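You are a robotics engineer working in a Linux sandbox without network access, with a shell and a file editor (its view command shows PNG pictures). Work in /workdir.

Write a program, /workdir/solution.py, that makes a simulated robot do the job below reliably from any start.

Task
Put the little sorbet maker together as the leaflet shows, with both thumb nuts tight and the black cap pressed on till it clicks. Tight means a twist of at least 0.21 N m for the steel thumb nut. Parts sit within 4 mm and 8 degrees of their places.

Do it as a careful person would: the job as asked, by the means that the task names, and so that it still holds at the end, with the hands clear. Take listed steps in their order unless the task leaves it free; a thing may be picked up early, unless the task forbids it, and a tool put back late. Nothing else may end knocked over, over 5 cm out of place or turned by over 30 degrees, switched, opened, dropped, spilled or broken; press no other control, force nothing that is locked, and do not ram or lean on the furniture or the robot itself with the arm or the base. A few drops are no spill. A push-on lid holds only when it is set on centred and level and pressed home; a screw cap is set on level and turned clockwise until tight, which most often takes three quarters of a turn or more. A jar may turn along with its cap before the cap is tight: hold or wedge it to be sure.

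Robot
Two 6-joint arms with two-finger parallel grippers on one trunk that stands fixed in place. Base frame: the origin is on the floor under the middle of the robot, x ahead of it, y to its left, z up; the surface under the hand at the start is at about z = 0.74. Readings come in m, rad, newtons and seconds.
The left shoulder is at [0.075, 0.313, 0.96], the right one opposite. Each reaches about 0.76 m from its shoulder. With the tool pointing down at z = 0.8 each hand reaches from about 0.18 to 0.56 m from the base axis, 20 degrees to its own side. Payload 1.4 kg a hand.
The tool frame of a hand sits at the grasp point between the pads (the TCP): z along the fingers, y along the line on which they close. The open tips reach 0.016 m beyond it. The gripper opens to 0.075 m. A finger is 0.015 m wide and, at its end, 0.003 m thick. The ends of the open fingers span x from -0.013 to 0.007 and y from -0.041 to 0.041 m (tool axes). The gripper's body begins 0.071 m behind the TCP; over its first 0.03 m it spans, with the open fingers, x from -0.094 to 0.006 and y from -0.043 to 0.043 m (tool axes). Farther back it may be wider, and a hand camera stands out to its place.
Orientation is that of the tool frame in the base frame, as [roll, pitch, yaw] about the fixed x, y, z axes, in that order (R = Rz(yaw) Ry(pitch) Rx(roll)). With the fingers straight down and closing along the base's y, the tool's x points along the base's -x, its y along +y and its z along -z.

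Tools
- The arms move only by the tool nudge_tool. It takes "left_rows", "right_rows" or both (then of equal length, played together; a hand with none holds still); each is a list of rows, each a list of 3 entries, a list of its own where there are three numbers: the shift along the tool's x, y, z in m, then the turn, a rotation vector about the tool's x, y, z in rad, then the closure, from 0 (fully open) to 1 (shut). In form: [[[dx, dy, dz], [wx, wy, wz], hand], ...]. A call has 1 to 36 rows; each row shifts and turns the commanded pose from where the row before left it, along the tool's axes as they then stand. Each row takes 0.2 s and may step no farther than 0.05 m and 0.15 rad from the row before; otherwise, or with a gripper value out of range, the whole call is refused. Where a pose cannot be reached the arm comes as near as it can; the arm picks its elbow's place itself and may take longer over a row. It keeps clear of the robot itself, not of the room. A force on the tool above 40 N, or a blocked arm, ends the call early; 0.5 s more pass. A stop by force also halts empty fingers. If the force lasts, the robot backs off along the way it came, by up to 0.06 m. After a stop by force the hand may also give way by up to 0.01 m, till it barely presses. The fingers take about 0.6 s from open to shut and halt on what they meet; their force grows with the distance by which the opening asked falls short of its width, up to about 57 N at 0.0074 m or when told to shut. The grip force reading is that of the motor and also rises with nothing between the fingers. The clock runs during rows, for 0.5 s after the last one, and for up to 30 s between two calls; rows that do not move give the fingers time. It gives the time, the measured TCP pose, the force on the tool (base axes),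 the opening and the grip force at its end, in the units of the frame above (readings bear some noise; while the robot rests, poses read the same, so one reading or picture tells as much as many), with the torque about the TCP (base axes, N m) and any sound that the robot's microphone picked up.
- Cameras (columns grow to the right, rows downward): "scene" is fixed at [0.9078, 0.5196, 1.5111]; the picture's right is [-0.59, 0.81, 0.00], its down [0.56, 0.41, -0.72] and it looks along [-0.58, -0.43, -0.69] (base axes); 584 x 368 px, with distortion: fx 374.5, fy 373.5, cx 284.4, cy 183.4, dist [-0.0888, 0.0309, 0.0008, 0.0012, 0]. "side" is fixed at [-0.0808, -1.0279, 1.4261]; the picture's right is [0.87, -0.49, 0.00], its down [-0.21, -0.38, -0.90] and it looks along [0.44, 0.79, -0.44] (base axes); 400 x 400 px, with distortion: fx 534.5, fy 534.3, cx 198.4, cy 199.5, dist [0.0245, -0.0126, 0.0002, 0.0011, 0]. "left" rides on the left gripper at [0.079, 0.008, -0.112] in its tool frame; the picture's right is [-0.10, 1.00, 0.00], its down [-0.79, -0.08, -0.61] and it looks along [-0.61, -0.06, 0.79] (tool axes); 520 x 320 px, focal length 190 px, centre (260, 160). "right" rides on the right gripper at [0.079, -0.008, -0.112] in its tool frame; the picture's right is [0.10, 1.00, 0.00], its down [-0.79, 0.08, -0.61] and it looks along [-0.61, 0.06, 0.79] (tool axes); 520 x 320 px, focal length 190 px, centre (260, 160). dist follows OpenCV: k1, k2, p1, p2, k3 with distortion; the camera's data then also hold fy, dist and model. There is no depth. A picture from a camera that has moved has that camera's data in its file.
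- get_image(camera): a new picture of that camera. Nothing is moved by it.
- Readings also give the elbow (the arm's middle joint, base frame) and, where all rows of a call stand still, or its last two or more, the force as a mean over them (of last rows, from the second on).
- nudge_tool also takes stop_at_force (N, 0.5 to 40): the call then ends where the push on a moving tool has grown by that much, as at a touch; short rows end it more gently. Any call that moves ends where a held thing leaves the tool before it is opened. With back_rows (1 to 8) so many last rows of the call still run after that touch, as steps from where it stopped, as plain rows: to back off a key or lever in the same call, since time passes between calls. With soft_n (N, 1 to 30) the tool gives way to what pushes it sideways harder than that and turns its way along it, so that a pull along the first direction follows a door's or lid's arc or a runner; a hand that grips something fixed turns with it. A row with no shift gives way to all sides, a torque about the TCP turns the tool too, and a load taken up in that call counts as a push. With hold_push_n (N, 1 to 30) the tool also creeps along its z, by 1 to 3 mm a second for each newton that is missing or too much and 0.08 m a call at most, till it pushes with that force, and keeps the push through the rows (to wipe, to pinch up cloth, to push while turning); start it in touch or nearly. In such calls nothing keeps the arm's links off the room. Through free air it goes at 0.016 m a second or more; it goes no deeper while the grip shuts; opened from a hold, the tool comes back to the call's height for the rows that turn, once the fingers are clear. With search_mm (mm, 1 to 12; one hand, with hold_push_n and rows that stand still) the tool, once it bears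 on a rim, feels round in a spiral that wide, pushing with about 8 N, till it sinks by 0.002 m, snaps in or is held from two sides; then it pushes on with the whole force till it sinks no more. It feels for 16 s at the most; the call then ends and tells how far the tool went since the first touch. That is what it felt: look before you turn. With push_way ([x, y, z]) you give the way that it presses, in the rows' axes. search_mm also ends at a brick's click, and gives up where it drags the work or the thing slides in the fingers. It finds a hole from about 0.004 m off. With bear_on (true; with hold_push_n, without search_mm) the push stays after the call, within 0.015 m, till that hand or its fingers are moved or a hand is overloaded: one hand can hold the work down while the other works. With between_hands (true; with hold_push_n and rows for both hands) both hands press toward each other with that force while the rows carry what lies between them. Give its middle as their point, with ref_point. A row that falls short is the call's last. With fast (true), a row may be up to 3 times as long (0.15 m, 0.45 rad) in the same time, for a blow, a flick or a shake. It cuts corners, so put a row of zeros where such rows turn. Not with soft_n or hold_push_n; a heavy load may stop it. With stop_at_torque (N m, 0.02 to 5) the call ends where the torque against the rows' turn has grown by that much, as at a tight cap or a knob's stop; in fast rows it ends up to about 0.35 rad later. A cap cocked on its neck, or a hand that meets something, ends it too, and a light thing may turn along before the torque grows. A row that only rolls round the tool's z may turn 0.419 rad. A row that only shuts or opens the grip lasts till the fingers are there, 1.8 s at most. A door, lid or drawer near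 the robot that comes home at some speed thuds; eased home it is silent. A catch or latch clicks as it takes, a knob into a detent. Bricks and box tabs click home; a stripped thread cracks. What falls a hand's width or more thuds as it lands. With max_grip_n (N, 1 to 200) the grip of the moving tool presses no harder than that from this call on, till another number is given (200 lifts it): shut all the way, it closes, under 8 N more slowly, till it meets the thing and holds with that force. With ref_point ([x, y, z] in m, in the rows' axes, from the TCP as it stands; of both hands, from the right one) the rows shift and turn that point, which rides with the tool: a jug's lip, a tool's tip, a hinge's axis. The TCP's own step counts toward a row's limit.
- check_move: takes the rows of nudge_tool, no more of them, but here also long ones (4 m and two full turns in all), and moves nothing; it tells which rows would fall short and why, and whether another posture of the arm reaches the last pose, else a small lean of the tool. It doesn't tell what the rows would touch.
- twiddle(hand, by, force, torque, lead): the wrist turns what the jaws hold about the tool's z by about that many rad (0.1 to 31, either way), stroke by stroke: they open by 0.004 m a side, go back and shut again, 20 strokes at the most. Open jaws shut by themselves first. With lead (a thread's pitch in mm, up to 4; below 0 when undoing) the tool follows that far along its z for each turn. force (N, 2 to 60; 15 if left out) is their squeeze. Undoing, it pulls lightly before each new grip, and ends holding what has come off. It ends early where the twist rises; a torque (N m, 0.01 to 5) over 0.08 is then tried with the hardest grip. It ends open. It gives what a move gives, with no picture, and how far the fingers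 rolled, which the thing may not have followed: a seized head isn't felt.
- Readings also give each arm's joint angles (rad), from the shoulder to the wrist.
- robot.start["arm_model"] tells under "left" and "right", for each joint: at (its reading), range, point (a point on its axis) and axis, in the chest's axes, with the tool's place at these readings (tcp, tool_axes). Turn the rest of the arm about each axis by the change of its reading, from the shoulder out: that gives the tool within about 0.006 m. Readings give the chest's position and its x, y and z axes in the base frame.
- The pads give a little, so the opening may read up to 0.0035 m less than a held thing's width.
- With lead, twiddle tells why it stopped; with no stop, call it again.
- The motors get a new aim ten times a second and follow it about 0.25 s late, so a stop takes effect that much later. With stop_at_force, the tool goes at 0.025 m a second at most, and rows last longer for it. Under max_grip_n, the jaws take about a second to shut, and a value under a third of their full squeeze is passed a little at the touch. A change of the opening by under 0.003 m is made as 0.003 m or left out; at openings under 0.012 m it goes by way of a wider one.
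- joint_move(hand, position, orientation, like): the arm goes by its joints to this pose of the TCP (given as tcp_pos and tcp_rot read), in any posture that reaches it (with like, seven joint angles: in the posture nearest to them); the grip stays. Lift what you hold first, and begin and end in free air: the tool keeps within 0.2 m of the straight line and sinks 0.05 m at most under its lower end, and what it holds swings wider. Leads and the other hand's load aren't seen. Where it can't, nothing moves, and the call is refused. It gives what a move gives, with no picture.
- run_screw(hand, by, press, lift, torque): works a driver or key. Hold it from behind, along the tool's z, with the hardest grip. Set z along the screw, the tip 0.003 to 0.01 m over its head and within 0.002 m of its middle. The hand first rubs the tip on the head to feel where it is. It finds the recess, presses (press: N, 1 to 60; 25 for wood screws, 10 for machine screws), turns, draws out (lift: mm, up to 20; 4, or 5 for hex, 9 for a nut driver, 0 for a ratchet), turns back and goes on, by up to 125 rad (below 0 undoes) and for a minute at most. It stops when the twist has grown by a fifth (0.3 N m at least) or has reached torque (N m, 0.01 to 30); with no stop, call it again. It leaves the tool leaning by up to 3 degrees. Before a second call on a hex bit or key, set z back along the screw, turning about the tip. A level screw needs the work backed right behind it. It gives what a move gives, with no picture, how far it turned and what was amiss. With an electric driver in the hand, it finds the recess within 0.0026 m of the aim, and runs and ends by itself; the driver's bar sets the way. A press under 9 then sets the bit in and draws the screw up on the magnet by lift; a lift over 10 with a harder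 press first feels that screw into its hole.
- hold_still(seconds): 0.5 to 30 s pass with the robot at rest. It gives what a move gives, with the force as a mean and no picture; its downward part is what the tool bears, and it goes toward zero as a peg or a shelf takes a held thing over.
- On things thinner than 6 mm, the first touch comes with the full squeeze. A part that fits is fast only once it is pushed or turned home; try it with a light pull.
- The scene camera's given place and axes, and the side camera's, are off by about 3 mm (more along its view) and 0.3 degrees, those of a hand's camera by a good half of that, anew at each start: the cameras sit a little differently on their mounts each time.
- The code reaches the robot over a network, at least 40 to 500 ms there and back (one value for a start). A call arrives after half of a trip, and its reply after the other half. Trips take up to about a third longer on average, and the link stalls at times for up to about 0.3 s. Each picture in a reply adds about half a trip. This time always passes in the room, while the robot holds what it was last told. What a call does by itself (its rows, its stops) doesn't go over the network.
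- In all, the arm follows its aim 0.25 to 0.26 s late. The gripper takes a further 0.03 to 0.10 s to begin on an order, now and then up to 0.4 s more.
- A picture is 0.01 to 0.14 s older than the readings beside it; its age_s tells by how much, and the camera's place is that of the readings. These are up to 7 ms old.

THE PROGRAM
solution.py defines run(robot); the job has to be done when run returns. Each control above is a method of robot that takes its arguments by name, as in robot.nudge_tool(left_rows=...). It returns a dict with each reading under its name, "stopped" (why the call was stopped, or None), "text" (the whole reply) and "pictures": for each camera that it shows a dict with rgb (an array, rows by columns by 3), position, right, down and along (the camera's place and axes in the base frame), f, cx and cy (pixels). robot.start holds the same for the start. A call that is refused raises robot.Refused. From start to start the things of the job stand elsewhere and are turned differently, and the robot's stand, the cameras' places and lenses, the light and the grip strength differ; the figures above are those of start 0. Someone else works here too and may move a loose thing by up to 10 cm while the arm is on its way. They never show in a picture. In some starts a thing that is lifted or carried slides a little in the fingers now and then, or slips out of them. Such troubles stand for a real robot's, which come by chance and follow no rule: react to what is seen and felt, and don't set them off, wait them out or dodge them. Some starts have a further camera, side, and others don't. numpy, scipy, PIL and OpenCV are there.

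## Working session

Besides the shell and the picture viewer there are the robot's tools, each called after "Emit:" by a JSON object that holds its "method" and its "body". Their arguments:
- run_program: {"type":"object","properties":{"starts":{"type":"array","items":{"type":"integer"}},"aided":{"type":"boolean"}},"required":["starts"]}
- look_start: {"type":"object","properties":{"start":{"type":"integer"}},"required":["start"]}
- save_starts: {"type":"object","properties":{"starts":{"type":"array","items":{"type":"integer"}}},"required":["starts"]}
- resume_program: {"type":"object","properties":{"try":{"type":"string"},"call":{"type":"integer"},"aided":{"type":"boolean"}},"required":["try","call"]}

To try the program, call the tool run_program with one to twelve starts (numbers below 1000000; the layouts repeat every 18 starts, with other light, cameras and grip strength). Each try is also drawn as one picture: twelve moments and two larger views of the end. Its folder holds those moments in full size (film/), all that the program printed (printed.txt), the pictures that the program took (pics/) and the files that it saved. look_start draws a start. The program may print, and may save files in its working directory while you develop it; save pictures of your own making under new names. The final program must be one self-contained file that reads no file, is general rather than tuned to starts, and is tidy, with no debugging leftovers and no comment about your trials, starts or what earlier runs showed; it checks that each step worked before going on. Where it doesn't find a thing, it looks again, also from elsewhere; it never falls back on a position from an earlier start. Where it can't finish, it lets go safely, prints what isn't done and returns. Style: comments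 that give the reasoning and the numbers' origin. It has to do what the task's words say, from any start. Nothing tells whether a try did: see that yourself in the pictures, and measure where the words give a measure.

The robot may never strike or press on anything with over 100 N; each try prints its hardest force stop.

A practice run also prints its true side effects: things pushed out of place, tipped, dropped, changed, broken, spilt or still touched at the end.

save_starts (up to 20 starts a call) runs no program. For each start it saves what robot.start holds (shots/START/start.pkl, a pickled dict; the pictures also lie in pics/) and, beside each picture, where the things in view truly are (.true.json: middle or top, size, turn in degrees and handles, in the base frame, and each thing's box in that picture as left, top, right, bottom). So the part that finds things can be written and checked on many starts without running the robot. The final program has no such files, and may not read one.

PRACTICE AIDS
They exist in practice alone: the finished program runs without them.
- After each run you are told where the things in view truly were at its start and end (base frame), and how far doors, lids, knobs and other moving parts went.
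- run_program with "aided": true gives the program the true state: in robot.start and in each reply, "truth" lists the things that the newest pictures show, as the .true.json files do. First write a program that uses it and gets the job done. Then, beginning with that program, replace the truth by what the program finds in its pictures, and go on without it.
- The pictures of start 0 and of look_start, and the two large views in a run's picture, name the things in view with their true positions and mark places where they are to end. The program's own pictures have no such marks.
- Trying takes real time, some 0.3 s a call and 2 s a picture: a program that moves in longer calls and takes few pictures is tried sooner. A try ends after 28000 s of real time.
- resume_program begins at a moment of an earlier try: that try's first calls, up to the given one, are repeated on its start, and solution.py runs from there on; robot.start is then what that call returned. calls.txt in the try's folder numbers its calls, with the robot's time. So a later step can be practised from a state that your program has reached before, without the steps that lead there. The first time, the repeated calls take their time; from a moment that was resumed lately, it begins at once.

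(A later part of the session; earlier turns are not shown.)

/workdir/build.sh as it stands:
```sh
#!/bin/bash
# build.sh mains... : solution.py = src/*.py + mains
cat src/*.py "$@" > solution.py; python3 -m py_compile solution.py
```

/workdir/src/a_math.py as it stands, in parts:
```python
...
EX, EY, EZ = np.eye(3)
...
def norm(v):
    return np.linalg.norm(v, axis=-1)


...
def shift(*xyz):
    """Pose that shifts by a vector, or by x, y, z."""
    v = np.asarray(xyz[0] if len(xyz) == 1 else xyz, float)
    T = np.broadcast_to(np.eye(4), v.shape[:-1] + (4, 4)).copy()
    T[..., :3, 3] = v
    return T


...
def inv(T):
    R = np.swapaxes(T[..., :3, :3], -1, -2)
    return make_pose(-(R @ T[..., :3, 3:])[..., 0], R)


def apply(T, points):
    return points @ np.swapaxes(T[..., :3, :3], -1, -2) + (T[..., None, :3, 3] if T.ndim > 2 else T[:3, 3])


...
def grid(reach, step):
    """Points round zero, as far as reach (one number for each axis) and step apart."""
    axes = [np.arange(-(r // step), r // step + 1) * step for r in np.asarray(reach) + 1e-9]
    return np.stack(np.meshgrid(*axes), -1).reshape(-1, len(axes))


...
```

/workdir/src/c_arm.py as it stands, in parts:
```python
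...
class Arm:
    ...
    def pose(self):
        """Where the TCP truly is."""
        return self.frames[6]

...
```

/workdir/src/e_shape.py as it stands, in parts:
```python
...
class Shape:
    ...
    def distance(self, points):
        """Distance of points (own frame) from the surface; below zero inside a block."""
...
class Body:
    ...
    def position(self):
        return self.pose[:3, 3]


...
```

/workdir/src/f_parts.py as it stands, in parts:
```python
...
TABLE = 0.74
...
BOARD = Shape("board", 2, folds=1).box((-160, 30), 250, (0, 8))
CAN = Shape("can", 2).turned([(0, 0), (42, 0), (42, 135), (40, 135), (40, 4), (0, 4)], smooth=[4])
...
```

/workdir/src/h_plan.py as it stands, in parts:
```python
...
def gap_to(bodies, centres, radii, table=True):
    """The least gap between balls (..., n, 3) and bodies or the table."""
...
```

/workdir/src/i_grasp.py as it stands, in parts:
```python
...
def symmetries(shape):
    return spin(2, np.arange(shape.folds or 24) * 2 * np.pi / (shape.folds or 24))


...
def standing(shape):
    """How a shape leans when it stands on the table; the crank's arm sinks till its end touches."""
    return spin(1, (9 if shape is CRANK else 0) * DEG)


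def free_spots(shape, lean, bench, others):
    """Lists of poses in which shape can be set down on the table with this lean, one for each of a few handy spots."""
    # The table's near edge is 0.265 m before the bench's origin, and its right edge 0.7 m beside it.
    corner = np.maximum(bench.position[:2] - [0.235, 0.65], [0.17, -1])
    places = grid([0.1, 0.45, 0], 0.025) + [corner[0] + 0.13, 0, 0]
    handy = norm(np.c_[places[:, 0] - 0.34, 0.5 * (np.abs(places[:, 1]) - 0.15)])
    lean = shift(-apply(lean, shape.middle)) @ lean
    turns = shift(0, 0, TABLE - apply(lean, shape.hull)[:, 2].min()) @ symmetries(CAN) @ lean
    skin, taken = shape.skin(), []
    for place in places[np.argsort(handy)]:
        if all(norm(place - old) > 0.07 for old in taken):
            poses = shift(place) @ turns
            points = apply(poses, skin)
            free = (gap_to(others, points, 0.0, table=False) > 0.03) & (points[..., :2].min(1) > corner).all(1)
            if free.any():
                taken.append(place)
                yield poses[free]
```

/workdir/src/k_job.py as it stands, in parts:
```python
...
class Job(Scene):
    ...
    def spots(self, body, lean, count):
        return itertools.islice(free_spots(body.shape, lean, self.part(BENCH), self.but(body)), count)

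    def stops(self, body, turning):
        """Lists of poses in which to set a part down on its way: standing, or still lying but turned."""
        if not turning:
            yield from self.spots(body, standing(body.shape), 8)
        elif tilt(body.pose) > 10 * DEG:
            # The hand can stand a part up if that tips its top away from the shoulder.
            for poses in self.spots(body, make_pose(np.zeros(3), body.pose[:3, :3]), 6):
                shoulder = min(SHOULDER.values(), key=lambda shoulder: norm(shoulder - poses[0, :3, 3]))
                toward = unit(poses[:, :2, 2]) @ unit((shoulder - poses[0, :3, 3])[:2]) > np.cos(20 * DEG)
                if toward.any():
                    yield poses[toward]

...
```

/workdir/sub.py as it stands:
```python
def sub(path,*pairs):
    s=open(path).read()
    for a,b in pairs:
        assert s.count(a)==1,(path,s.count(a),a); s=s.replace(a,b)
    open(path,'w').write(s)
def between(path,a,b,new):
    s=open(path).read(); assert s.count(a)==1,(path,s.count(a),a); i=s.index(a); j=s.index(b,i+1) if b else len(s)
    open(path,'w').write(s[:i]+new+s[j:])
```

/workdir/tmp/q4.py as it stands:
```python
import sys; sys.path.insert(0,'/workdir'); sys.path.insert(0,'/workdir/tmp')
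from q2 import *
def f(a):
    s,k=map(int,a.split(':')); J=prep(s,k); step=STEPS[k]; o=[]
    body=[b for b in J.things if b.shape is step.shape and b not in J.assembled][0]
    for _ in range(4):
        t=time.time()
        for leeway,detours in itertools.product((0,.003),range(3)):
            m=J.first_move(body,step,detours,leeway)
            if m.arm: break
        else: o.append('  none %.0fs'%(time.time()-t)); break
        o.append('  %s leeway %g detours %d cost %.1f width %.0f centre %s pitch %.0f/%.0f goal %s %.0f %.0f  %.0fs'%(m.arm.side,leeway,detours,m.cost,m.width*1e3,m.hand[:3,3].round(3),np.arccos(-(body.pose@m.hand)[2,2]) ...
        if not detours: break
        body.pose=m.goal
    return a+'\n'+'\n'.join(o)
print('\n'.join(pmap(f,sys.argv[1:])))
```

View /workdir/tmp/a.png

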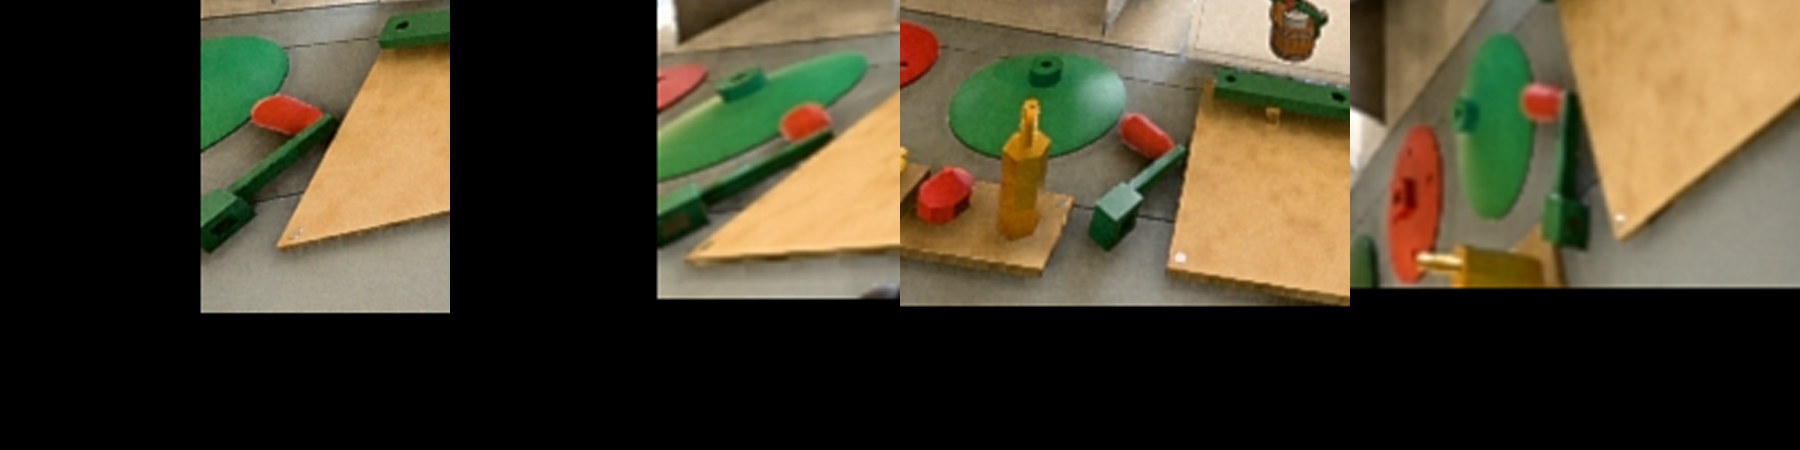

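```bash
cd /workdir && grep -n "def distance" -A22 src/e_shape.py && python3 - <<'E'
from sub import *
between('src/i_grasp.py','def free_spots(','                yield poses[free]','''def free_spots(shape, lean, bench, others):
    """Lists of poses in which shape can be set down with this lean, one for each of a few handy spots."""
    def beside_board(points):
        return BOARD.distance(apply(inv(bench.pose), points).reshape(-1, 3) * [1, 1, 0] + BOARD.middle * EZ)

    # The table's near edge is 0.265 m before the bench's origin, and its right edge 0.7 m beside it.
    corner = np.maximum(bench.position[:2] - [0.245, 0.65], [0.17, -1])
    places = grid([0.1, 0.45, 0], 0.02) + [corner[0] + 0.12, 0, 0]
    handy = norm(np.c_[places[:, 0] - 0.34, 0.5 * (np.abs(places[:, 1]) - 0.15)])
    lean = shift(-apply(lean, shape.middle)) @ lean
    turns = shift(0, 0, TABLE - apply(lean, shape.hull)[:, 2].min()) @ symmetries(CAN) @ lean
    skin, taken, others = shape.skin(), [], [other for other in others if other is not bench]
    for place in places[np.argsort(handy)]:
        if all(norm(place - old) > 0.06 for old in taken):
            # It has to stand wholly on the board or wholly off it.
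            on_board = beside_board(place)[0] <= 0
            poses = shift(place + on_board * BOARD.high * EZ) @ turns
            points = apply(poses, skin)
            edge = beside_board(points).reshape(len(poses), -1)
            free = ((edge <= 0) if on_board else (edge > 0.01)).all(1) & (points[..., :2].min(1) > corner).all(1)
            free &= gap_to(others, points, 0.0, table=False) > 0.025
            # Seen from 31 mm over the board, only what stands on it or round it comes nearer than 30 mm.
            points[..., 2] = TABLE + 0.039
            free &= gap_to([bench], points, 0.0, table=False) > 0.03
            if free.mean() >= 0.1:
                taken.append(place)
''')
sub('src/k_job.py',("self.spots(body, standing(body.shape), 8)","self.spots(body, standing(body.shape), 14)"),("body.pose[:3, :3]), 6):","body.pose[:3, :3]), 14):"))
E
tail -8 src/i_grasp.py; time python3 tmp/q4.py 6:6 3:6 15:3 17:3
```

```text
140:    def distance(self, points):
141-        """Distance of points (own frame) from the surface; below zero inside a block."""
142-        least = np.full(len(points), np.inf)
143-        for at, r0, z0, r1, z1 in self.walls + self.discs:
144-            r, z = np.hypot(points[:, 0] - at[0], points[:, 1] - at[1]) - r0, points[:, 2] - z0
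145-            t = np.clip((r * (r1 - r0) + z * (z1 - z0)) / ((r1 - r0) ** 2 + (z1 - z0) ** 2), 0, 1)
146-            least = np.minimum(least, np.hypot(r - t * (r1 - r0), z - t * (z1 - z0)))
147-        for faces in self.blocks:
148-            least = np.minimum(least, (faces[:, :3] @ points.T + faces[:, 3:]).max(0))
149-        return least
150-
151-
152-def rectangle(x, y):
153-    """Corners from two ranges; a single number is a width about zero."""
154-    (x0, x1), (y0, y1) = ((-v / 2, v / 2) if np.isscalar(v) else v for v in (x, y))
155-    return np.array([[x0, y0], [x1, y0], [x1, y1], [x0, y1]])
156-
157-
158-def hexagon(across_flats):
159-    angle = np.arange(6) * 60 * DEG
160-    return across_flats / np.sqrt(3) * np.c_[np.cos(angle), np.sin(angle)]
161-
162-
            free = ((edge <= 0) if on_board else (edge > 0.01)).all(1) & (points[..., :2].min(1) > corner).all(1)
            free &= gap_to(others, points, 0.0, table=False) > 0.025
            # Seen from 31 mm over the board, only what stands on it or round it comes nearer than 30 mm.
            points[..., 2] = TABLE + 0.039
            free &= gap_to([bench], points, 0.0, table=False) > 0.03
            if free.mean() >= 0.1:
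                taken.append(place)
                yield poses[free]
6:6
  left leeway 0 detours 2 cost 25.3 width 18 centre [ 0.001 -0.01   0.009] pitch 18/18 goal [0.382 0.14  0.753] 81 84  8s
  right leeway 0 detours 0 cost 12.1 width 22 centre [ 0.064 -0.008  0.056] pitch 43/42 goal [ 0.445 -0.12   0.923] -106 0  1s
3:6
  left leeway 0 detours 2 cost 26.7 width 18 centre [ 0.003 -0.01   0.009] pitch 17/17 goal [0.375 0.205 0.762] 90 86  19s
  left leeway 0 detours 1 cost 18.2 width 22 centre [ 0.063 -0.01   0.054] pitch 34/52 goal [0.402 0.08  0.75 ] 180 9  5s
  right leeway 0 detours 0 cost 6.2 width 22 centre [0.067 0.001 0.046] pitch 49/42 goal [ 0.419 -0.087  0.923] 178 0  1s
15:3
  left leeway 0.003 detours 0 cost 16.2 width 30 centre [-0.004  0.     0.015] pitch 52/48 goal [0.486 0.012 0.911] 78 0  6s
17:3
  left leeway 0.003 detours 0 cost 7.5 width 30 centre [-0.003  0.     0.023] pitch 31/18 goal [0.451 0.021 0.911] -94 0  7s
real	0m26.885s
user	0m50.787s
sys	0m0.405s
```

```bash
cd /workdir && ./build.sh rec.py
free -m
```

```text
               total        used        free      shared  buff/cache   available
Mem:            3984         368        3311          13         533        3615
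Swap:              0           0           0
```

Emit:
{"method": "run_program", "body": {"starts": [37,41,43,45,46,48,50,42], "aided": true}}

```text
start 37: the program ran to its end; ended at 2158 s after 786 calls; force stops 0; side effects: none; picture: runs/022_start37/film.png
truly, at the start (base frame, m): little sorbet pail middle [0.484, -0.027, 0.838], turned -6.0 degrees; little cream can middle [0.568, -0.229, 0.807], turned -98.0 degrees; little dasher middle [0.448, -0.298, 0.838], turned -99.0 degrees; can lid middle [0.436, -0.186, 0.753], turned -89.0 degrees; iron bridge middle [0.565, 0.277, 0.766], turned -90.0 degrees; little crank middle [0.374, 0.142, 0.769], turned -40.0 degrees; steel thumb nut middle [0.353, 0.234, 0.749], turned 141.0 degrees; steel thumb nut middle [0.473, 0.279, 0.757], turned -106.0 degrees; shaft cap middle [0.476, 0.205, 0.758], turned -140.0 degrees; brass column middle [0.418, 0.495, 0.79], turned -90.0 degrees; roof knob middle [0.418, 0.54, 0.763], turned -90.0 degrees; feeder flower middle [0.418, 0.58, 0.763], turned -90.0 degrees; feeder flower middle [0.418, 0.625, 0.763], turned -90.0 degrees; feeder flower middle [0.418, 0.67, 0.763], turned -90.0 degrees; feeder flower middle [0.418, 0.715, 0.763], turned -90.0 degrees; feeder roof middle [0.538, 0.533, 0.757], turned -90.0 degrees
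truly, at the end (base frame, m): little sorbet pail middle [0.483, -0.029, 0.838], turned -9.0 degrees; little cream can middle [0.484, -0.03, 0.821], turned -33.0 degrees; can lid middle [0.484, -0.03, 0.895], turned -82.0 degrees; iron bridge middle [0.483, -0.03, 0.917], turned -9.0 degrees; little crank middle [0.482, -0.064, 0.954], turned -96.0 degrees; steel thumb nut middle [0.386, -0.014, 0.932], turned -123.0 degrees; steel thumb nut middle [0.579, -0.045, 0.932], turned 157.0 degrees; shaft cap middle [0.485, -0.03, 0.953], turned 167.0 degrees; brass column middle [0.418, 0.495, 0.79], turned -90.0 degrees; feeder flower middle [0.418, 0.58, 0.763], turned -90.0 degrees; roof knob middle [0.418, 0.54, 0.763], turned -90.0 degrees; feeder flower middle [0.418, 0.625, 0.763], turned -90.0 degrees; feeder flower middle [0.418, 0.67, 0.763], turned -90.0 degrees; feeder flower middle [0.418, 0.715, 0.763], turned -90.0 degrees; feeder roof middle [0.538, 0.533, 0.757], turned -90.0 degrees
== end t 2157.2 calls 786 real 4596 cpu 148 rss 385
Trouble: the hand has come off a nut (stopped in row 27 (left hand): the held thing left the tool; the commanded pose is now the measured one) t 801.5
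Trouble: a nut does not get tight t 1397.1
Trouble: the hand has come off a nut (stopped in row 19 (right hand): the held thing left the tool; the commanded pose is now the measured one) t 1499
Trouble: the hand has come off a nut (stopped in row 17 (right hand): the held thing left the tool; the commanded pose is now the measured one) t 1536
Trouble: the right arm cannot reach where it has to go t 1552.9
Trouble: a nut does not get tight t 1751.0
Trouble: the left arm cannot reach where it has to go t 1848.0

start 41: the program ran to its end; ended at 1565 s after 689 calls; force stops 0; side effects: none; picture: runs/022_start41/film.png
truly, at the start (base frame, m): little sorbet pail middle [0.398, -0.053, 0.838], turned -87.0 degrees; little cream can middle [0.426, -0.233, 0.807], turned -91.0 degrees; little dasher middle [0.405, -0.379, 0.838], turned 13.0 degrees; can lid middle [0.281, -0.301, 0.753], turned -33.0 degrees; iron bridge middle [0.476, 0.227, 0.766], turned -90.0 degrees; little crank middle [0.281, 0.355, 0.769], turned 47.0 degrees; steel thumb nut middle [0.362, 0.172, 0.757], turned 132.0 degrees; steel thumb nut middle [0.262, 0.049, 0.749], turned -44.0 degrees; shaft cap middle [0.355, 0.29, 0.758], turned -61.0 degrees; brass column middle [0.318, 0.445, 0.79], turned -90.0 degrees; sorbet maker leaflet middle [0.629, 0.167, 0.873], turned -90.0 degrees; roof knob middle [0.318, 0.49, 0.763], turned -90.0 degrees; feeder flower middle [0.318, 0.53, 0.763], turned -90.0 degrees; feeder roof middle [0.438, 0.483, 0.757], turned -90.0 degrees
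truly, at the end (base frame, m): little sorbet pail middle [0.398, -0.054, 0.838], turned -88.0 degrees; little cream can middle [0.398, -0.053, 0.821], turned -105.0 degrees; can lid middle [0.399, -0.054, 0.895], turned -144.0 degrees; iron bridge middle [0.399, -0.054, 0.917], turned -88.0 degrees; little crank middle [0.432, -0.049, 0.954], turned 7.0 degrees; steel thumb nut middle [0.402, -0.152, 0.932], turned 123.0 degrees; steel thumb nut middle [0.395, 0.044, 0.932], turned -58.0 degrees; shaft cap middle [0.398, -0.053, 0.953], turned 41.0 degrees; feeder flower middle [0.318, 0.53, 0.763], turned -90.0 degrees; feeder flower middle [0.318, 0.575, 0.763], turned -90.0 degrees; brass column middle [0.318, 0.445, 0.79], turned -90.0 degrees; feeder flower middle [0.318, 0.62, 0.763], turned -90.0 degrees; roof knob middle [0.318, 0.49, 0.763], turned -90.0 degrees; feeder flower middle [0.318, 0.665, 0.763], turned -90.0 degrees; feeder roof middle [0.438, 0.483, 0.757], turned -90.0 degrees; feeder cover middle [0.445, 0.65, 0.75], turned -90.0 degrees
== end t 1564.5 calls 689 real 3412 cpu 134 rss 374
Trouble: a nut does not get tight t 1164.4
Trouble: the left arm cannot reach where it has to go t 1297.7
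[93]Trouble: the cap is not where it was t 1378.6

start 43: the program ran to its end; ended at 2346 s after 939 calls; force stops 0; side effects: none; picture: runs/022_start43/film.png
truly, at the start (base frame, m): little sorbet pail middle [0.461, 0.059, 0.838], turned -93.0 degrees; little cream can middle [0.501, -0.175, 0.807], turned -82.0 degrees; little dasher middle [0.348, -0.221, 0.838], turned 116.0 degrees; can lid middle [0.283, 0.035, 0.753], turned -25.0 degrees; iron bridge middle [0.515, 0.327, 0.766], turned -90.0 degrees; little crank middle [0.295, 0.231, 0.769], turned -92.0 degrees; steel thumb nut middle [0.466, 0.337, 0.757], turned 135.0 degrees; steel thumb nut middle [0.314, 0.408, 0.749], turned -43.0 degrees; shaft cap middle [0.299, 0.136, 0.75], turned 161.0 degrees; brass column middle [0.368, 0.545, 0.79], turned -90.0 degrees; sorbet maker leaflet middle [0.679, 0.267, 0.873], turned -90.0 degrees; roof knob middle [0.368, 0.59, 0.763], turned -90.0 degrees
truly, at the end (base frame, m): little sorbet pail middle [0.456, 0.053, 0.838], turned -92.0 degrees; little cream can middle [0.457, 0.054, 0.821], turned -31.0 degrees; little dasher middle [0.457, 0.053, 0.856], turned 88.0 degrees; can lid middle [0.457, 0.054, 0.895], turned -72.0 degrees; iron bridge middle [0.455, 0.053, 0.917], turned -92.0 degrees; little crank middle [0.295, 0.231, 0.769], turned -92.0 degrees; steel thumb nut middle [0.46, 0.151, 0.932], turned 67.0 degrees; steel thumb nut middle [0.452, -0.045, 0.932], turned -177.0 degrees; shaft cap middle [0.299, 0.136, 0.75], turned 161.0 degrees; brass column middle [0.368, 0.545, 0.79], turned -90.0 degrees; roof knob middle [0.368, 0.59, 0.763], turned -90.0 degrees; feeder flower middle [0.368, 0.63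, 0.763], turned -90.0 degrees; feeder flower middle [0.368, 0.675, 0.763], turned -90.0 degrees; feeder flower middle [0.368, 0.72, 0.763], turned -90.0 degrees; feeder flower middle [0.368, 0.765, 0.763], turned -90.0 degrees; feeder roof middle [0.488, 0.583, 0.757], turned -90.0 degrees
== end t 2345.7 calls 939 real 5118 cpu 192 rss 383
[45]Trouble: the nut is not where it was t 417.6
Trouble: the nut does not go in t 936.2
Trouble: the nut does not go in t 1138.7
Trouble: the nut does not go in t 1333.6
Trouble: the nut does not go in t 1557.1
Trouble: the nut does not go in t 1777.7
Trouble: the hand has come off a nut (stopped in row 25 (right hand): the held thing left the tool; the commanded pose is now the measured one) t 2191
[172]Trouble: the nut is not where it was t 2203.3
Trouble: the hand has come off a nut (stopped in row 16 (right hand): the held thing left the tool; the commanded pose is now the measured one) t 2336
Stopped, as the hand has come off a nut (stopped in row 16 (right hand): the held thing left the tool; the commanded pose is now the measured one). No

start 45: the program ran to its end; ended at 845 s after 309 calls; force stops 0; side effects: none; picture: runs/022_start45/film.png
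truly, at the start (base frame, m): little sorbet pail middle [0.322, -0.036, 0.838], turned 160.0 degrees; little cream can middle [0.446, -0.223, 0.807], turned -105.0 degrees; little dasher middle [0.339, -0.375, 0.838], turned -116.0 degrees; can lid middle [0.308, -0.221, 0.753], turned -98.0 degrees; iron bridge middle [0.465, 0.227, 0.766], turned -90.0 degrees; little crank middle [0.383, 0.176, 0.777], turned -27.0 degrees; steel thumb nut middle [0.387, 0.384, 0.749], turned 82.0 degrees; steel thumb nut middle [0.272, 0.243, 0.749], turned -100.0 degrees; shaft cap middle [0.499, 0.027, 0.75], turned -119.0 degrees; brass column middle [0.318, 0.445, 0.79], turned -90.0 degrees; sorbet maker leaflet middle [0.629, 0.167, 0.873], turned -90.0 degrees; jalousie leaflet middle [0.631, -0.257, 0.873], turned 90.0 degrees; roof knob middle [0.318, 0.49, 0.763], turned -90.0 degrees; feeder roof middle [0.438, 0.483, 0.757], turned -90.0 degrees; feeder flower middle [0.318, 0.53, 0.763], turned -90.0 degrees
truly, at the end (base frame, m): little sorbet pail middle [0.321, -0.036, 0.838], turned 159.0 degrees; little cream can middle [0.321, -0.036, 0.821], turned -52.0 degrees; little dasher middle [0.322, -0.035, 0.856], turned -21.0 degrees; can lid middle [0.321, -0.035, 0.895], turned 46.0 degrees; iron bridge middle [0.322, -0.036, 0.917], turned -22.0 degrees; little crank middle [0.383, 0.176, 0.777], turned -27.0 degrees; steel thumb nut middle [0.23, 0.0, 0.932], turned -172.0 degrees; steel thumb nut middle [0.239, 0.359, 0.749], turned 56.0 degrees; shaft cap middle [0.499, 0.027, 0.75], turned -119.0 degrees; feeder flower middle [0.318, 0.53, 0.763], turned -90.0 degrees; brass column middle [0.318, 0.445, 0.79], turned -90.0 degrees; feeder flower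 middle [0.318, 0.575, 0.763], turned -90.0 degrees; roof knob middle [0.318, 0.49, 0.763], turned -90.0 degrees; feeder flower middle [0.318, 0.62, 0.763], turned -90.0 degrees; feeder roof middle [0.438, 0.483, 0.757], turned -90.0 degrees; feeder cover middle [0.445, 0.65, 0.75], turned -90.0 degrees
== end t 844.7 calls 309 real 2236 cpu 630 rss 374
Trouble: the left arm did not get where it was sent (stopped in row 7 (left hand): the held thing left the tool; the commanded pose is now the measure
Stopped, as no way was found to take the nut. Not done: the second nut tight; the crank on the shaft; the cap pressed on.

start 46: the program ran to its end; ended at 1255 s after 489 calls; force stops 0; side effects: none; picture: runs/022_start46/film.png
truly, at the start (base frame, m): little sorbet pail middle [0.406, -0.141, 0.838], turned -98.0 degrees; little cream can middle [0.25, -0.22, 0.807], turned -173.0 degrees; little dasher middle [0.36, -0.49, 0.838], turned 68.0 degrees; can lid middle [0.403, -0.357, 0.753], turned 67.0 degrees; iron bridge middle [0.465, 0.127, 0.766], turned -90.0 degrees; little crank middle [0.4, 0.061, 0.781], turned 93.0 degrees; steel thumb nut middle [0.412, 0.144, 0.757], turned 93.0 degrees; steel thumb nut middle [0.238, -0.051, 0.749], turned -117.0 degrees; shaft cap middle [0.281, 0.276, 0.75], turned 28.0 degrees; feeder flower middle [0.318, 0.43, 0.763], turned -90.0 degrees; feeder flower middle [0.318, 0.475, 0.763], turned -90.0 degrees; brass column middle [0.318, 0.345, 0.79], turned -90.0 degrees; feeder flower middle [0.318, 0.52, 0.763], turned -90.0 degrees; roof knob middle [0.318, 0.39, 0.763], turned -90.0 degrees; feeder flower middle [0.318, 0.565, 0.763], turned -90.0 degrees; feeder roof middle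 [0.438, 0.383, 0.757], turned -90.0 degrees
truly, at the end (base frame, m): little sorbet pail middle [0.406, -0.141, 0.838], turned -98.0 degrees; little cream can middle [0.407, -0.14, 0.821], turned -118.0 degrees; can lid middle [0.407, -0.14, 0.895], turned -31.0 degrees; iron bridge middle [0.406, -0.14, 0.917], turned -99.0 degrees; little crank middle [0.373, -0.136, 0.954], turned 172.0 degrees; steel thumb nut middle [0.392, -0.238, 0.932], turned 55.0 degrees; steel thumb nut middle [0.421, -0.044, 0.932], turned -56.0 degrees; shaft cap middle [0.407, -0.141, 0.953], turned -26.0 degrees; feeder flower middle [0.318, 0.52, 0.763], turned -90.0 degrees; feeder flower middle [0.318, 0.565, 0.763], turned -90.0 degrees; feeder flower middle [0.318, 0.475, 0.763], turned -90.0 degrees; feeder flower middle [0.318, 0.43, 0.763], turned -90.0 degrees; roof knob middle [0.318, 0.39, 0.763], turned -90.0 degrees; brass column middle [0.318, 0.345, 0.79], turned -90.0 degrees; feeder cover middle [0.445, 0.55, 0.75], turned -90.0 degrees; feeder roof middle [0.438, 0.383, 0.757], turned -90.0 degrees
== end t 1255.0 calls 489 real 2822 cpu 127 rss 384

start 48: the program ran to its end; ended at 1640 s after 632 calls; force stops 0; side effects: none; picture: runs/022_start48/film.png
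truly, at the start (base frame, m): little sorbet pail middle [0.479, 0.016, 0.838], turned -10.0 degrees; little cream can middle [0.542, -0.178, 0.807], turned -107.0 degrees; little dasher middle [0.538, -0.321, 0.838], turned 91.0 degrees; can lid middle [0.405, -0.172, 0.753], turned -108.0 degrees; iron bridge middle [0.565, 0.277, 0.766], turned -90.0 degrees; little crank middle [0.505, 0.251, 0.781], turned -118.0 degrees; steel thumb nut middle [0.5, 0.395, 0.757], turned -15.0 degrees; steel thumb nut middle [0.432, 0.241, 0.757], turned 55.0 degrees; shaft cap middle [0.354, 0.288, 0.75], turned 70.0 degrees; brass column middle [0.418, 0.495, 0.79], turned -90.0 degrees; roof knob middle [0.418, 0.54, 0.763], turned -90.0 degrees; feeder flower middle [0.418, 0.58, 0.763], turned -90.0 degrees; feeder flower middle [0.418, 0.625, 0.763], turned -90.0 degrees; feeder flower middle [0.418, 0.67, 0.763], turned -90.0 degrees; feeder flower middle [0.418, 0.715, 0.763], turned -90.0 degrees; feeder roof middle [0.538, 0.533, 0.757], turned -90.0 degrees
truly, at the end (base frame, m): little sorbet pail middle [0.479, 0.014, 0.838], turned -10.0 degrees; little cream can middle [0.479, 0.016, 0.821], turned -100.0 degrees; can lid middle [0.48, 0.015, 0.895], turned -116.0 degrees; iron bridge middle [0.48, 0.015, 0.917], turned 170.0 degrees; little crank middle [0.476, -0.019, 0.954], turned -100.0 degrees; steel thumb nut middle [0.576, -0.003, 0.932], turned -121.0 degrees; steel thumb nut middle [0.383, 0.031, 0.932], turned -17.0 degrees; shaft cap middle [0.481, 0.014, 0.953], turned 53.0 degrees; brass column middle [0.418, 0.495, 0.79], turned -90.0 degrees; feeder flower middle [0.418, 0.58, 0.763], turned -90.0 degrees; roof knob middle [0.418, 0.54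, 0.763], turned -90.0 degrees; feeder flower middle [0.418, 0.625, 0.763], turned -90.0 degrees; feeder flower middle [0.418, 0.67, 0.763], turned -90.0 degrees; feeder flower middle [0.418, 0.715, 0.763], turned -90.0 degrees; feeder roof middle [0.538, 0.533, 0.757], turned -90.0 degrees
== end t 1639.7 calls 632 real 3503 cpu 147 rss 386
Trouble: the fingers closed to 45 mm on a nut t 1152.8
Trouble: the hand has come off a nut (stopped in row 11 (right hand): the held thing left the tool; the commanded pose is now the measured one) t 1319
[91]Trouble: the cap is not where it was t 1437.2

start 50: the program ran to its end; ended at 1880 s after 675 calls; force stops 0; side effects: none; picture: runs/022_start50/film.png
truly, at the start (base frame, m): little sorbet pail middle [0.421, 0.014, 0.838], turned -91.0 degrees; little cream can middle [0.406, -0.219, 0.807], turned -101.0 degrees; little dasher middle [0.308, -0.326, 0.838], turned 173.0 degrees; can lid middle [0.244, -0.104, 0.753], turned 38.0 degrees; iron bridge middle [0.419, 0.267, 0.762], turned -79.0 degrees; little crank middle [0.287, 0.406, 0.769], turned -116.0 degrees; steel thumb nut middle [0.37, 0.423, 0.749], turned -148.0 degrees; steel thumb nut middle [0.261, 0.048, 0.749], turned -13.0 degrees; shaft cap middle [0.269, 0.239, 0.75], turned -131.0 degrees; brass column middle [0.318, 0.495, 0.79], turned -90.0 degrees; roof knob middle [0.318, 0.54, 0.763], turned -90.0 degrees; sorbet maker leaflet middle [0.629, 0.217, 0.873], turned -90.0 degrees; feeder flower middle [0.318, 0.58, 0.763], turned -90.0 degrees; feeder roof middle [0.438, 0.533, 0.757], turned -90.0 degrees; feeder flower middle [0.318, 0.625, 0.763], turned -90.0 degrees
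truly, at the end (base frame, m): little sorbet pail middle [0.419, 0.014, 0.838], turned -92.0 degrees; little cream can middle [0.42, 0.013, 0.821], turned -58.0 degrees; can lid middle [0.421, 0.014, 0.895], turned 83.0 degrees; iron bridge middle [0.42, 0.014, 0.917], turned -92.0 degrees; little crank middle [0.386, 0.013, 0.954], turned -179.0 degrees; steel thumb nut middle [0.423, 0.112, 0.932], turned 148.0 degrees; steel thumb nut middle [0.415, -0.084, 0.932], turned -130.0 degrees; shaft cap middle [0.421, 0.013, 0.953], turned -57.0 degrees; brass column middle [0.318, 0.495, 0.79], turned -90.0 degrees; feeder flower middle [0.318, 0.58, 0.763], turned -90.0 degrees; roof knob middle [0.318, 0.54, 0.763], turned -90.0 degrees; feeder flower middle [0.318, 0.625, 0.763], turned -90.0 degrees; feeder flower middle [0.318, 0.67, 0.763], turned -90.0 degrees; feeder flower middle [0.318, 0.715, 0.763], turned -90.0 degrees; feeder roof middle [0.438, 0.533, 0.757], turned -90.0 degrees; feeder cover middle [0.445, 0.7, 0.75], turned -90.0 degrees
== end t 1878.3 calls 675 real 3847 cpu 158 rss 377
Trouble: the nut does not go in t 638.1
Trouble: the hand has come off a nut (stopped in row 24 (right hand): the held thing left the tool; the commanded pose is now the measured one) t 1450
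Trouble: the hand has come off a nut (stopped in row 24 (right hand): the held thing left the tool; the commanded pose is now the measured one) t 1481
Trouble: the hand has come off a nut (stopped in row 29 (right hand): the held thing left the tool; the commanded pose is now the measured one) t 1514
Trouble: the hand has come off a nut (stopped in row 32 (right hand): the held thing left the tool; the commanded pose is now the measured one) t 1549

start 42: the program ran to its end; ended at 1275 s after 491 calls; force stops 0; side effects: none; picture: runs/022_start42/film.png
truly, at the start (base frame, m): little sorbet pail middle [0.447, -0.12, 0.838], turned -16.0 degrees; little cream can middle [0.545, -0.328, 0.807], turned -53.0 degrees; little dasher middle [0.43, -0.464, 0.838], turned 150.0 degrees; can lid middle [0.387, -0.302, 0.753], turned -83.0 degrees; iron bridge middle [0.565, 0.13, 0.766], turned -90.0 degrees; little crank middle [0.468, 0.295, 0.752], turned -29.0 degrees; steel thumb nut middle [0.373, 0.029, 0.749], turned 114.0 degrees; steel thumb nut middle [0.349, 0.277, 0.749], turned -62.0 degrees; shaft cap middle [0.368, 0.084, 0.75], turned -62.0 degrees; brass column middle [0.418, 0.345, 0.79], turned -90.0 degrees; roof knob middle [0.418, 0.39, 0.763], turned -90.0 degrees
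truly, at the end (base frame, m): little sorbet pail middle [0.447, -0.12, 0.838], turned -16.0 degrees; little cream can middle [0.448, -0.12, 0.821], turned -23.0 degrees; can lid middle [0.448, -0.121, 0.895], turned 110.0 degrees; iron bridge middle [0.447, -0.12, 0.917], turned -16.0 degrees; little crank middle [0.438, -0.153, 0.954], turned -106.0 degrees; steel thumb nut middle [0.353, -0.092, 0.932], turned 137.0 degrees; steel thumb nut middle [0.541, -0.147, 0.932], turned -117.0 degrees; shaft cap middle [0.448, -0.12, 0.953], turned -77.0 degrees; feeder flower middle [0.418, 0.52, 0.763], turned -90.0 degrees; feeder flower middle [0.418, 0.565, 0.763], turned -90.0 degrees; feeder flower middle [0.418, 0.475, 0.763], turned -90.0 degrees; feeder flower middle [0.418, 0.43, 0.763], turned -90.0 degrees; roof knob middle [0.418, 0.39, 0.763], turned -90.0 degrees; brass column middle [0.418, 0.345, 0.79], turned -90.0 degrees
== end t 1274.8 calls 491 real 2866 cpu 135 rss 383
```

```bash
cd /workdir; for s in 37 41 43 45 46 48 50 42; do echo $s $(grep -h checkpoint runs/022_start$s/log.txt | awk '{print $3,$7}' | tr '\n' '|'); done; awk '/checkpoint 3bridge/{p=1} p' runs/022_start46/log.txt | grep -v -e sighted -e measured -e reconsider -e " T " | cut -c1-190 | head -130
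```

```text
37 survey 114.8|0can 212.7|1dasher 274.9|2lid 342.3|3bridge 411.6|4nut 839.8|5nut 1782.4|6crank 1940.7|7cap 2149.4|
41 survey 104.4|0can 186.1|1dasher 240.1|2lid 316.4|3bridge 401.7|4nut 772.7|5nut 1249.0|6crank 1364.7|7cap 1558.8|
43 survey 104.7|0can 200.9|1dasher 255.7|2lid 315.9|3bridge 400.2|4nut 757.6|
45 survey 105.3|0can 174.3|1dasher 228.2|2lid 288.1|3bridge 362.0|4nut 808.7|
46 survey 104.1|0can 177.7|1dasher 227.6|2lid 303.7|3bridge 380.0|4nut 734.8|5nut 1081.0|6crank 1142.7|7cap 1250.0|
48 survey 103.6|0can 187.2|1dasher 240.5|2lid 317.2|3bridge 404.2|4nut 750.0|5nut 1355.7|6crank 1418.2|7cap 1632.9|
50 survey 123.0|0can 215.9|1dasher 287.0|2lid 362.3|3bridge 438.4|4nut 1032.9|5nut 1584.2|6crank 1648.6|7cap 1870.1|
42 survey 106.7|0can 178.7|1dasher 235.3|2lid 302.1|3bridge 401.4|4nut 731.5|5nut 1064.6|6crank 1174.0|7cap 1269.2|
== checkpoint 3bridge call 184 t 380.0 real 764
nut right 2.0 width 28.9 pitch 18 18 sweep 0 t 380.0
[45]   arrive [-0.6, -0.1, 0.1, 2.4, 2.1, 0.1] [0.0, -2.3, 3.1, -1.8, 2.9, -1.0] [-0.3, 0.5, -0.9, 0.6, 1.4, 1.0]
  at pick [1.1, -0.3, -0.1] [-1.1, 0.3, 0.1, 1.5, 2.3, 2.2]
  closed [-0.5, -1.2, -1.3, -1.8, -1.8, -0.9] 0.0245 50.1
  lifted [0.3, 2.0, -0.0, 0.9, -5.2, -0.7] 0.0245 [1.2, 2.3, -3.0]
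[46]  observer options 60 [-0.86 -0.94  0.86  0.47 -0.23 -0.25] [-322.4, 233.7, 97.5] 1.4
[48]   arrive [-0.0, -0.7, -3.7, -2.0, 3.5, -3.6] [-1.3, 3.6, 8.2, -7.2, 1.1, 2.5] [-0.0, 1.2, -1.5, 0.1, 1.2, 1.0]
[50]    trim [[-0.2, -1.0]] [0.7]
    trim [[-0.1, 0.4]] [1.7]
    trim [[-1.8, -1.0]] [2.5]
    trim [[-0.5, 0.6]] [2.4]
    trim [[-0.7, -0.5]] [2.4]
    trim [[-1.3, 0.2]] [1.8]
    trim [[0.3, 0.9]] [2.8]
    trim [[-0.4, -0.1]] [2.9]
    trim [[0.8, 1.2]] [3.1]
  dip pail 197.0 [[-0.3, 0.1, -5.8]] [-3.6, -4.1, -2.1]
  tug [0.5, -0.1, -0.0] -0.2
  seat [0.3, -0.5, -0.4, -6.4, -4.8, 11.8] [4.4, 5.3, 3.1]
[52]  adopt? [-0.4, -0.9, -0.4, -12.7, 10.6, 16.1]
nut right 5.9 width 28.9 pitch 12 False sweep 190 t 450.9
[55]   arrive [0.3, -0.4, -2.5, -4.5, 6.8, -1.2] [-1.1, 8.8, -4.7, 4.0, 0.1, 0.0] [-0.0, 0.6, -1.6, -1.1, -2.3, 0.6]
  at pick [-1.2, 0.2, 1.9] [-0.3, -1.0, -0.0, -2.2, 1.1, -6.9]
   regrip 0 0 [-1.0, 0.3, -1.0] [0.0, 0.0, 0.0] 0.0247
   turn 0 180 to go 5.50 off [-0.0, 1.3, 0.9] tq [60.0, -50.0, 70.0] open 0.0247 29.4
   regrip 0 0 [-0.7, -0.4, -0.3] [-0.3, 0.3, -0.5] 0.0247
   turn 0 179 to go 5.00 off [0.3, 0.7, 0.4] tq [-160.0, 190.0, 100.0] open 0.0247 29.6
   regrip 0 0 [-0.9, -0.6, -0.9] [-0.3, 0.4, -0.7] 0.0247
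   turn 0 180 to go 4.50 off [0.2, 1.3, 0.8] tq [100.0, -60.0, 100.0] open 0.0247 30.1
   regrip 0 0 [-1.0, -0.7, -0.7] [-0.4, 0.4, -1.1] 0.0247
   turn 0 179 to go 4.01 off [-0.0, 1.2, 0.5] tq [-130.0, 130.0, 110.0] open 0.0247 30.0
   regrip 0 0 [-0.7, -0.8, -0.1] [-0.4, 0.5, -1.4] 0.0247
   turn 0 179 to go 3.51 off [0.2, 0.6, -0.3] tq [-170.0, 230.0, 90.0] open 0.0247 29.7
   regrip 0 0 [-0.5, -0.6, 0.7] [-0.4, 0.5, -1.5] 0.0247
   turn 0 14 to go 3.47 off [-0.5, 2.0, -0.3] tq [-160.0, 230.0, -30.0] open 0.0247 29.5
   turn 14 16 to go 3.46 off [0.8, 0.5, -0.5] tq [10.0, -180.0, 70.0] open 0.0247 29.1
   turn 16 18 to go 3.46 off [0.9, 0.5, -0.7] tq [-20.0, -210.0, 70.0] open 0.0247 29.8
   turn 18 20 to go 3.45 off [0.8, 0.4, -0.3] tq [-20.0, 80.0, 60.0] open 0.0247 29.3
   turn 20 22 to go 3.45 off [0.7, 0.1, -0.4] tq [-90.0, 180.0, 100.0] open 0.0247 29.6
   turn 22 23 to go 3.44 off [0.7, 0.2, -0.5] tq [-100.0, 100.0, 80.0] open 0.0247 29.2
   turn 23 25 to go 3.44 off [0.7, 0.2, -0.5] tq [-80.0, -30.0, 60.0] open 0.0247 29.4
   regrip 25 25 [-0.9, 0.9, 1.7] [-0.3, 0.4, -1.2] 0.0247
   turn 25 179 to go 3.01 off [-0.6, 1.9, -1.5] tq [60.0, 30.0, 80.0] open 0.0247 30.0
   regrip 0 0 [-0.7, -1.6, -1.1] [-0.5, 0.9, -0.3] 0.0247
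   turn 0 179 to go 2.51 off [0.6, 0.6, 0.3] tq [70.0, -10.0, 90.0] open 0.0247 29.1
   regrip 0 0 [-0.8, -0.4, -1.1] [-0.2, 0.6, -0.9] 0.0247
   turn 0 179 to go 2.01 off [0.1, 1.4, 0.9] tq [50.0, -230.0, 90.0] open 0.0247 29.8
   regrip 0 0 [-0.7, -0.5, 0.1] [-0.3, 0.7, -1.4] 0.0247
   turn 0 17 to go 1.96 off [0.2, 1.1, -0.1] tq [-130.0, 140.0, -20.0] open 0.0247 29.3
   turn 17 19 to go 1.96 off [0.7, 0.5, -0.6] tq [130.0, -320.0, 90.0] open 0.0247 29.1
   turn 19 21 to go 1.95 off [0.8, 0.6, -0.4] tq [-40.0, -100.0, 70.0] open 0.0247 29.3
   turn 21 23 to go 1.95 off [0.9, 0.1, -0.3] tq [-140.0, 130.0, 90.0] open 0.0247 28.6
   turn 23 25 to go 1.94 off [0.9, -0.0, -0.4] tq [-80.0, 20.0, 30.0] open 0.0247 29.0
   turn 25 27 to go 1.94 off [0.7, -0.0, -0.5] tq [-80.0, 70.0, 70.0] open 0.0247 29.3
   turn 27 29 to go 1.93 off [0.8, 0.0, -0.4] tq [-30.0, 40.0, 90.0] open 0.0247 29.0
   regrip 29 29 [-0.4, -0.0, 3.1] [-0.3, 0.7, -1.3] 0.0247
   turn 29 180 to go 1.51 off [-0.3, 1.3, -3.2] tq [300.0, -360.0, 90.0] open 0.0247 30.7
   regrip 0 0 [-0.6, -1.3, -1.2] [-0.3, 0.8, 0.2] 0.0247
   turn 0 180 to go 1.01 off [0.2, 0.6, 0.7] tq [-20.0, 0.0, 60.0] open 0.0247 30.0
   regrip 0 0 [-0.5, -0.5, -1.1] [-0.1, 0.5, -0.4] 0.0247
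   turn 0 179 to go 0.51 off [0.2, 1.3, 0.7] tq [200.0, -310.0, 80.0] open 0.0247 29.9
   regrip 0 0 [-0.7, -0.7, -0.5] [-0.1, 0.5, -1.0] 0.0247
   turn 0 4 to go 0.50 off [0.6, 0.8, 0.9] tq [-130.0, 170.0, -30.0] open 0.0247 29.5
   turn 4 6 to go 0.50 off [1.3, 0.2, 0.4] tq [30.0, -250.0, 90.0] open 0.0247 29.9
   turn 6 8 to go 0.49 off [1.3, 0.3, 0.5] tq [-130.0, -70.0, 20.0] open 0.0247 29.5
   turn 8 10 to go 0.49 off [1.1, 0.4, 0.9] tq [-270.0, 340.0, 50.0] open 0.0247 29.5
   turn 10 12 to go 0.48 off [1.0, 0.2, 0.5] tq [-110.0, -40.0, 50.0] open 0.0247 29.9
   turn 12 14 to go 0.48 off [1.1, 0.3, 0.6] tq [20.0, -140.0, 80.0] open 0.0247 29.2
   turn 14 16 to go 0.47 off [0.9, 0.1, 0.4] tq [-140.0, 140.0, 90.0] open 0.0247 29.3
   regrip 16 16 [-0.9, 0.2, 1.4] [-0.1, 0.5, -1.2] 0.0247
   turn 16 38 to go 0.41 off [-0.0, 0.9, -1.4] tq [-30.0, 120.0, 40.0] open 0.0247 29.9
   turn 38 39 to go 0.40 off [0.5, 0.2, -1.5] tq [-20.0, -180.0, 90.0] open 0.0247 30.3
   turn 39 41 to go 0.40 off [0.7, 0.1, -1.6] tq [70.0, -170.0, 90.0] open 0.0247 29.6
   turn 41 43 to go 0.39 off [0.5, -0.0, -1.7] tq [30.0, 150.0, 80.0] open 0.0247 30.3
   turn 43 46 to go 0.39 off [0.7, -0.1, -1.3] tq [-130.0, 210.0, 100.0] open 0.0247 29.8
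   turn 46 47 to go 0.38 off [0.7, -0.1, -1.4] tq [-50.0, 0.0, 100.0] open 0.0247 30.1
   turn 47 49 to go 0.38 off [0.7, -0.0, -1.4] tq [-50.0, 80.0, 60.0] open 0.0247 30.2
   regrip 0 0 [-0.9, -1.0, -0.2] [-0.2, 0.7, -0.5] 0.0247
   turn 0 128 to go 0.02 off [0.2, 1.1, -0.3] tq [90.0, -50.0, 40.0] open 0.0247 29.5
   turn 128 128 to go 0.02 off [0.5, 0.8, -0.2] tq [-180.0, 120.0, 290.0] open 0.0247 29.7
   turn 128 128 to go 0.02 off [0.5, 0.5, 0.1] tq [-20.0, 120.0, 530.0] open 0.0247 29.5
== checkpoint 4nut call 301 t 734.8 real 1610
nut left 2.8 width 28.9 pitch 48 48 sweep 0 t 734.8
[59]   arrive [-1.1, 0.1, -1.7, 2.5, 6.1, -0.3] [-0.9, 3.6, -0.7, 3.6, 0.4, -0.5] [0.6, 1.5, -1.2, -1.1, -0.1, 0.3]
  at pick [2.6, -0.7, 1.6] [-0.0, -0.7, -0.9, 5.1, 8.3, 1.2]
  closed [-0.6, -0.1, -1.1, 0.2, -7.9, 3.1] 0.0245 49.9
  lifted [1.1, -0.8, 0.2, 0.2, -0.3, 3.1] 0.0245 [-0.6, -0.3, -2.4]
[60]  observer options 60 [-0.42 -0.34  1.12  0.15  0.48  1.14] [-155.3, -2.6, 36.3] 1.2
[62]   arrive [0.5, -0.7, -4.5, 5.0, 1.1, 1.7] [-0.8, 10.3, -4.1, -1.4, 2.9, -0.4] [1.0, 1.7, -1.8, -2.2, -0.1, 0.8]
[64]    trim [[1.0, -0.5]] [0.0]
    trim [[0.8, 0.4]] [0.5]
    trim [[0.8, -0.2]] [0.9]
    trim [[0.6, -1.2]] [2.0]
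    trim [[-0.3, 0.8]] [1.4]
    trim [[2.0, -0.7]] [6.5]
    trim [[-1.9, 1.6]] [1.5]
    trim [[1.2, -0.6]] [4.1]
    trim [[-0.6, -0.0]] [0.8]
  dip pail 197.0 [[0.8, 0.8, 1.5]] [1.5, -3.2, 1.3]
  rubbed [-1.0, -1.1, -5.5, 5.6, 4.3, 6.1]
  sink pail 197.0 -6.1
  tug [0.6, -0.3, -1.4] -0.4
  seat [-0.1, -0.4, -0.0, -1.4, 0.9, -1.4] [7.1, -12.9, 3.8]
[66]  adopt? [-0.3, -0.6, -0.1, -17.6, -2.2, 13.4]
nut right 5.5 width 28.9 pitch 0 False sweep 190 t 814.6
[69]   arrive [-0.0, 0.2, -0.3, -0.4, 0.5, -4.0] [0.4, 0.3, 0.9, -0.7, -0.3, 4.4] [-0.3, 0.0, -1.7, -0.4, -1.5, 0.8]
  at pick [-0.2, -0.4, -0.2] [0.2, 0.4, 0.2, 2.5, -3.0, -2.0]
   regrip 24 24 [-0.8, -0.3, 1.5] [0.0, 0.0, 0.0] 0.0247
   turn 24 179 to go 5.57 off [0.9, -0.3, -1.4] tq [30.0, -350.0, 60.0] open 0.0247 29.6
   regrip 0 0 [-0.6, 0.9, -0.4] [-0.1, -0.3, 0.7] 0.0247
   turn 0 180 to go 5.07 off [0.8, 1.0, 0.3] tq [-60.0, 210.0, 120.0] open 0.0247 29.6
   regrip 0 0 [-0.6, -0.3, 0.8] [-0.1, 0.2, 0.5] 0.0247
   turn 0 180 to go 4.57 off [0.7, -0.0, -0.7] tq [-140.0, 260.0, 110.0] open 0.0247 28.7
   regrip 0 0 [-0.6, 0.0, -0.4] [-0.1, 0.1, 0.9] 0.0247
   turn 0 180 to go 4.07 off [0.8, -0.1, 0.3] tq [30.0, -380.0, 40.0] open 0.0247 29.0
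   regrip 0 0 [-0.7, 0.4, -0.4] [-0.1, 0.1, 0.7] 0.0247
   turn 0 180 to go 3.58 off [0.5, 0.6, 0.3] tq [-90.0, 430.0, 80.0] open 0.0247 29.5
   regrip 0 0 [-0.4, -0.3, 0.8] [-0.1, 0.3, 0.5] 0.0247
   turn 0 180 to go 3.08 off [0.5, 0.0, -0.6] tq [-80.0, 150.0, 110.0] open 0.0247 29.2
   regrip 0 1 [-0.5, -0.5, 0.3] [-0.1, 0.2, 0.9] 0.0245
   turn 1 180 to go 2.58 off [0.6, -0.6, -0.2] tq [110.0, -10.0, 60.0] open 0.0245 29.7
   regrip 0 1 [-0.5, 0.4, 0.4] [-0.1, -0.1, 1.0] 0.0247
   turn 1 180 to go 2.08 off [0.6, 0.6, -0.0] tq [-20.0, 210.0, 120.0] open 0.0247 29.5
   regrip 0 1 [-0.4, -0.4, 0.2] [-0.1, 0.1, 1.2] 0.0247
   turn 1 180 to go 1.58 off [0.6, -0.7, -0.1] tq [-50.0, 170.0, 100.0] open 0.0245 29.7
   regrip 0 1 [-0.4, 0.2, -0.4] [-0.1, -0.1, 1.3] 0.0247
   turn 1 180 to go 1.08 off [0.5, -0.3, 0.3] tq [-150.0, -60.0, 50.0] open 0.0247 29.5
   regrip 0 1 [-0.6, -0.0, -0.9] [-0.1, 0.0, 1.1] 0.0247
   turn 1 180 to go 0.58 off [0.6, 0.0, 1.0] tq [-90.0, 440.0, 70.0] open 0.0247 29.3
```

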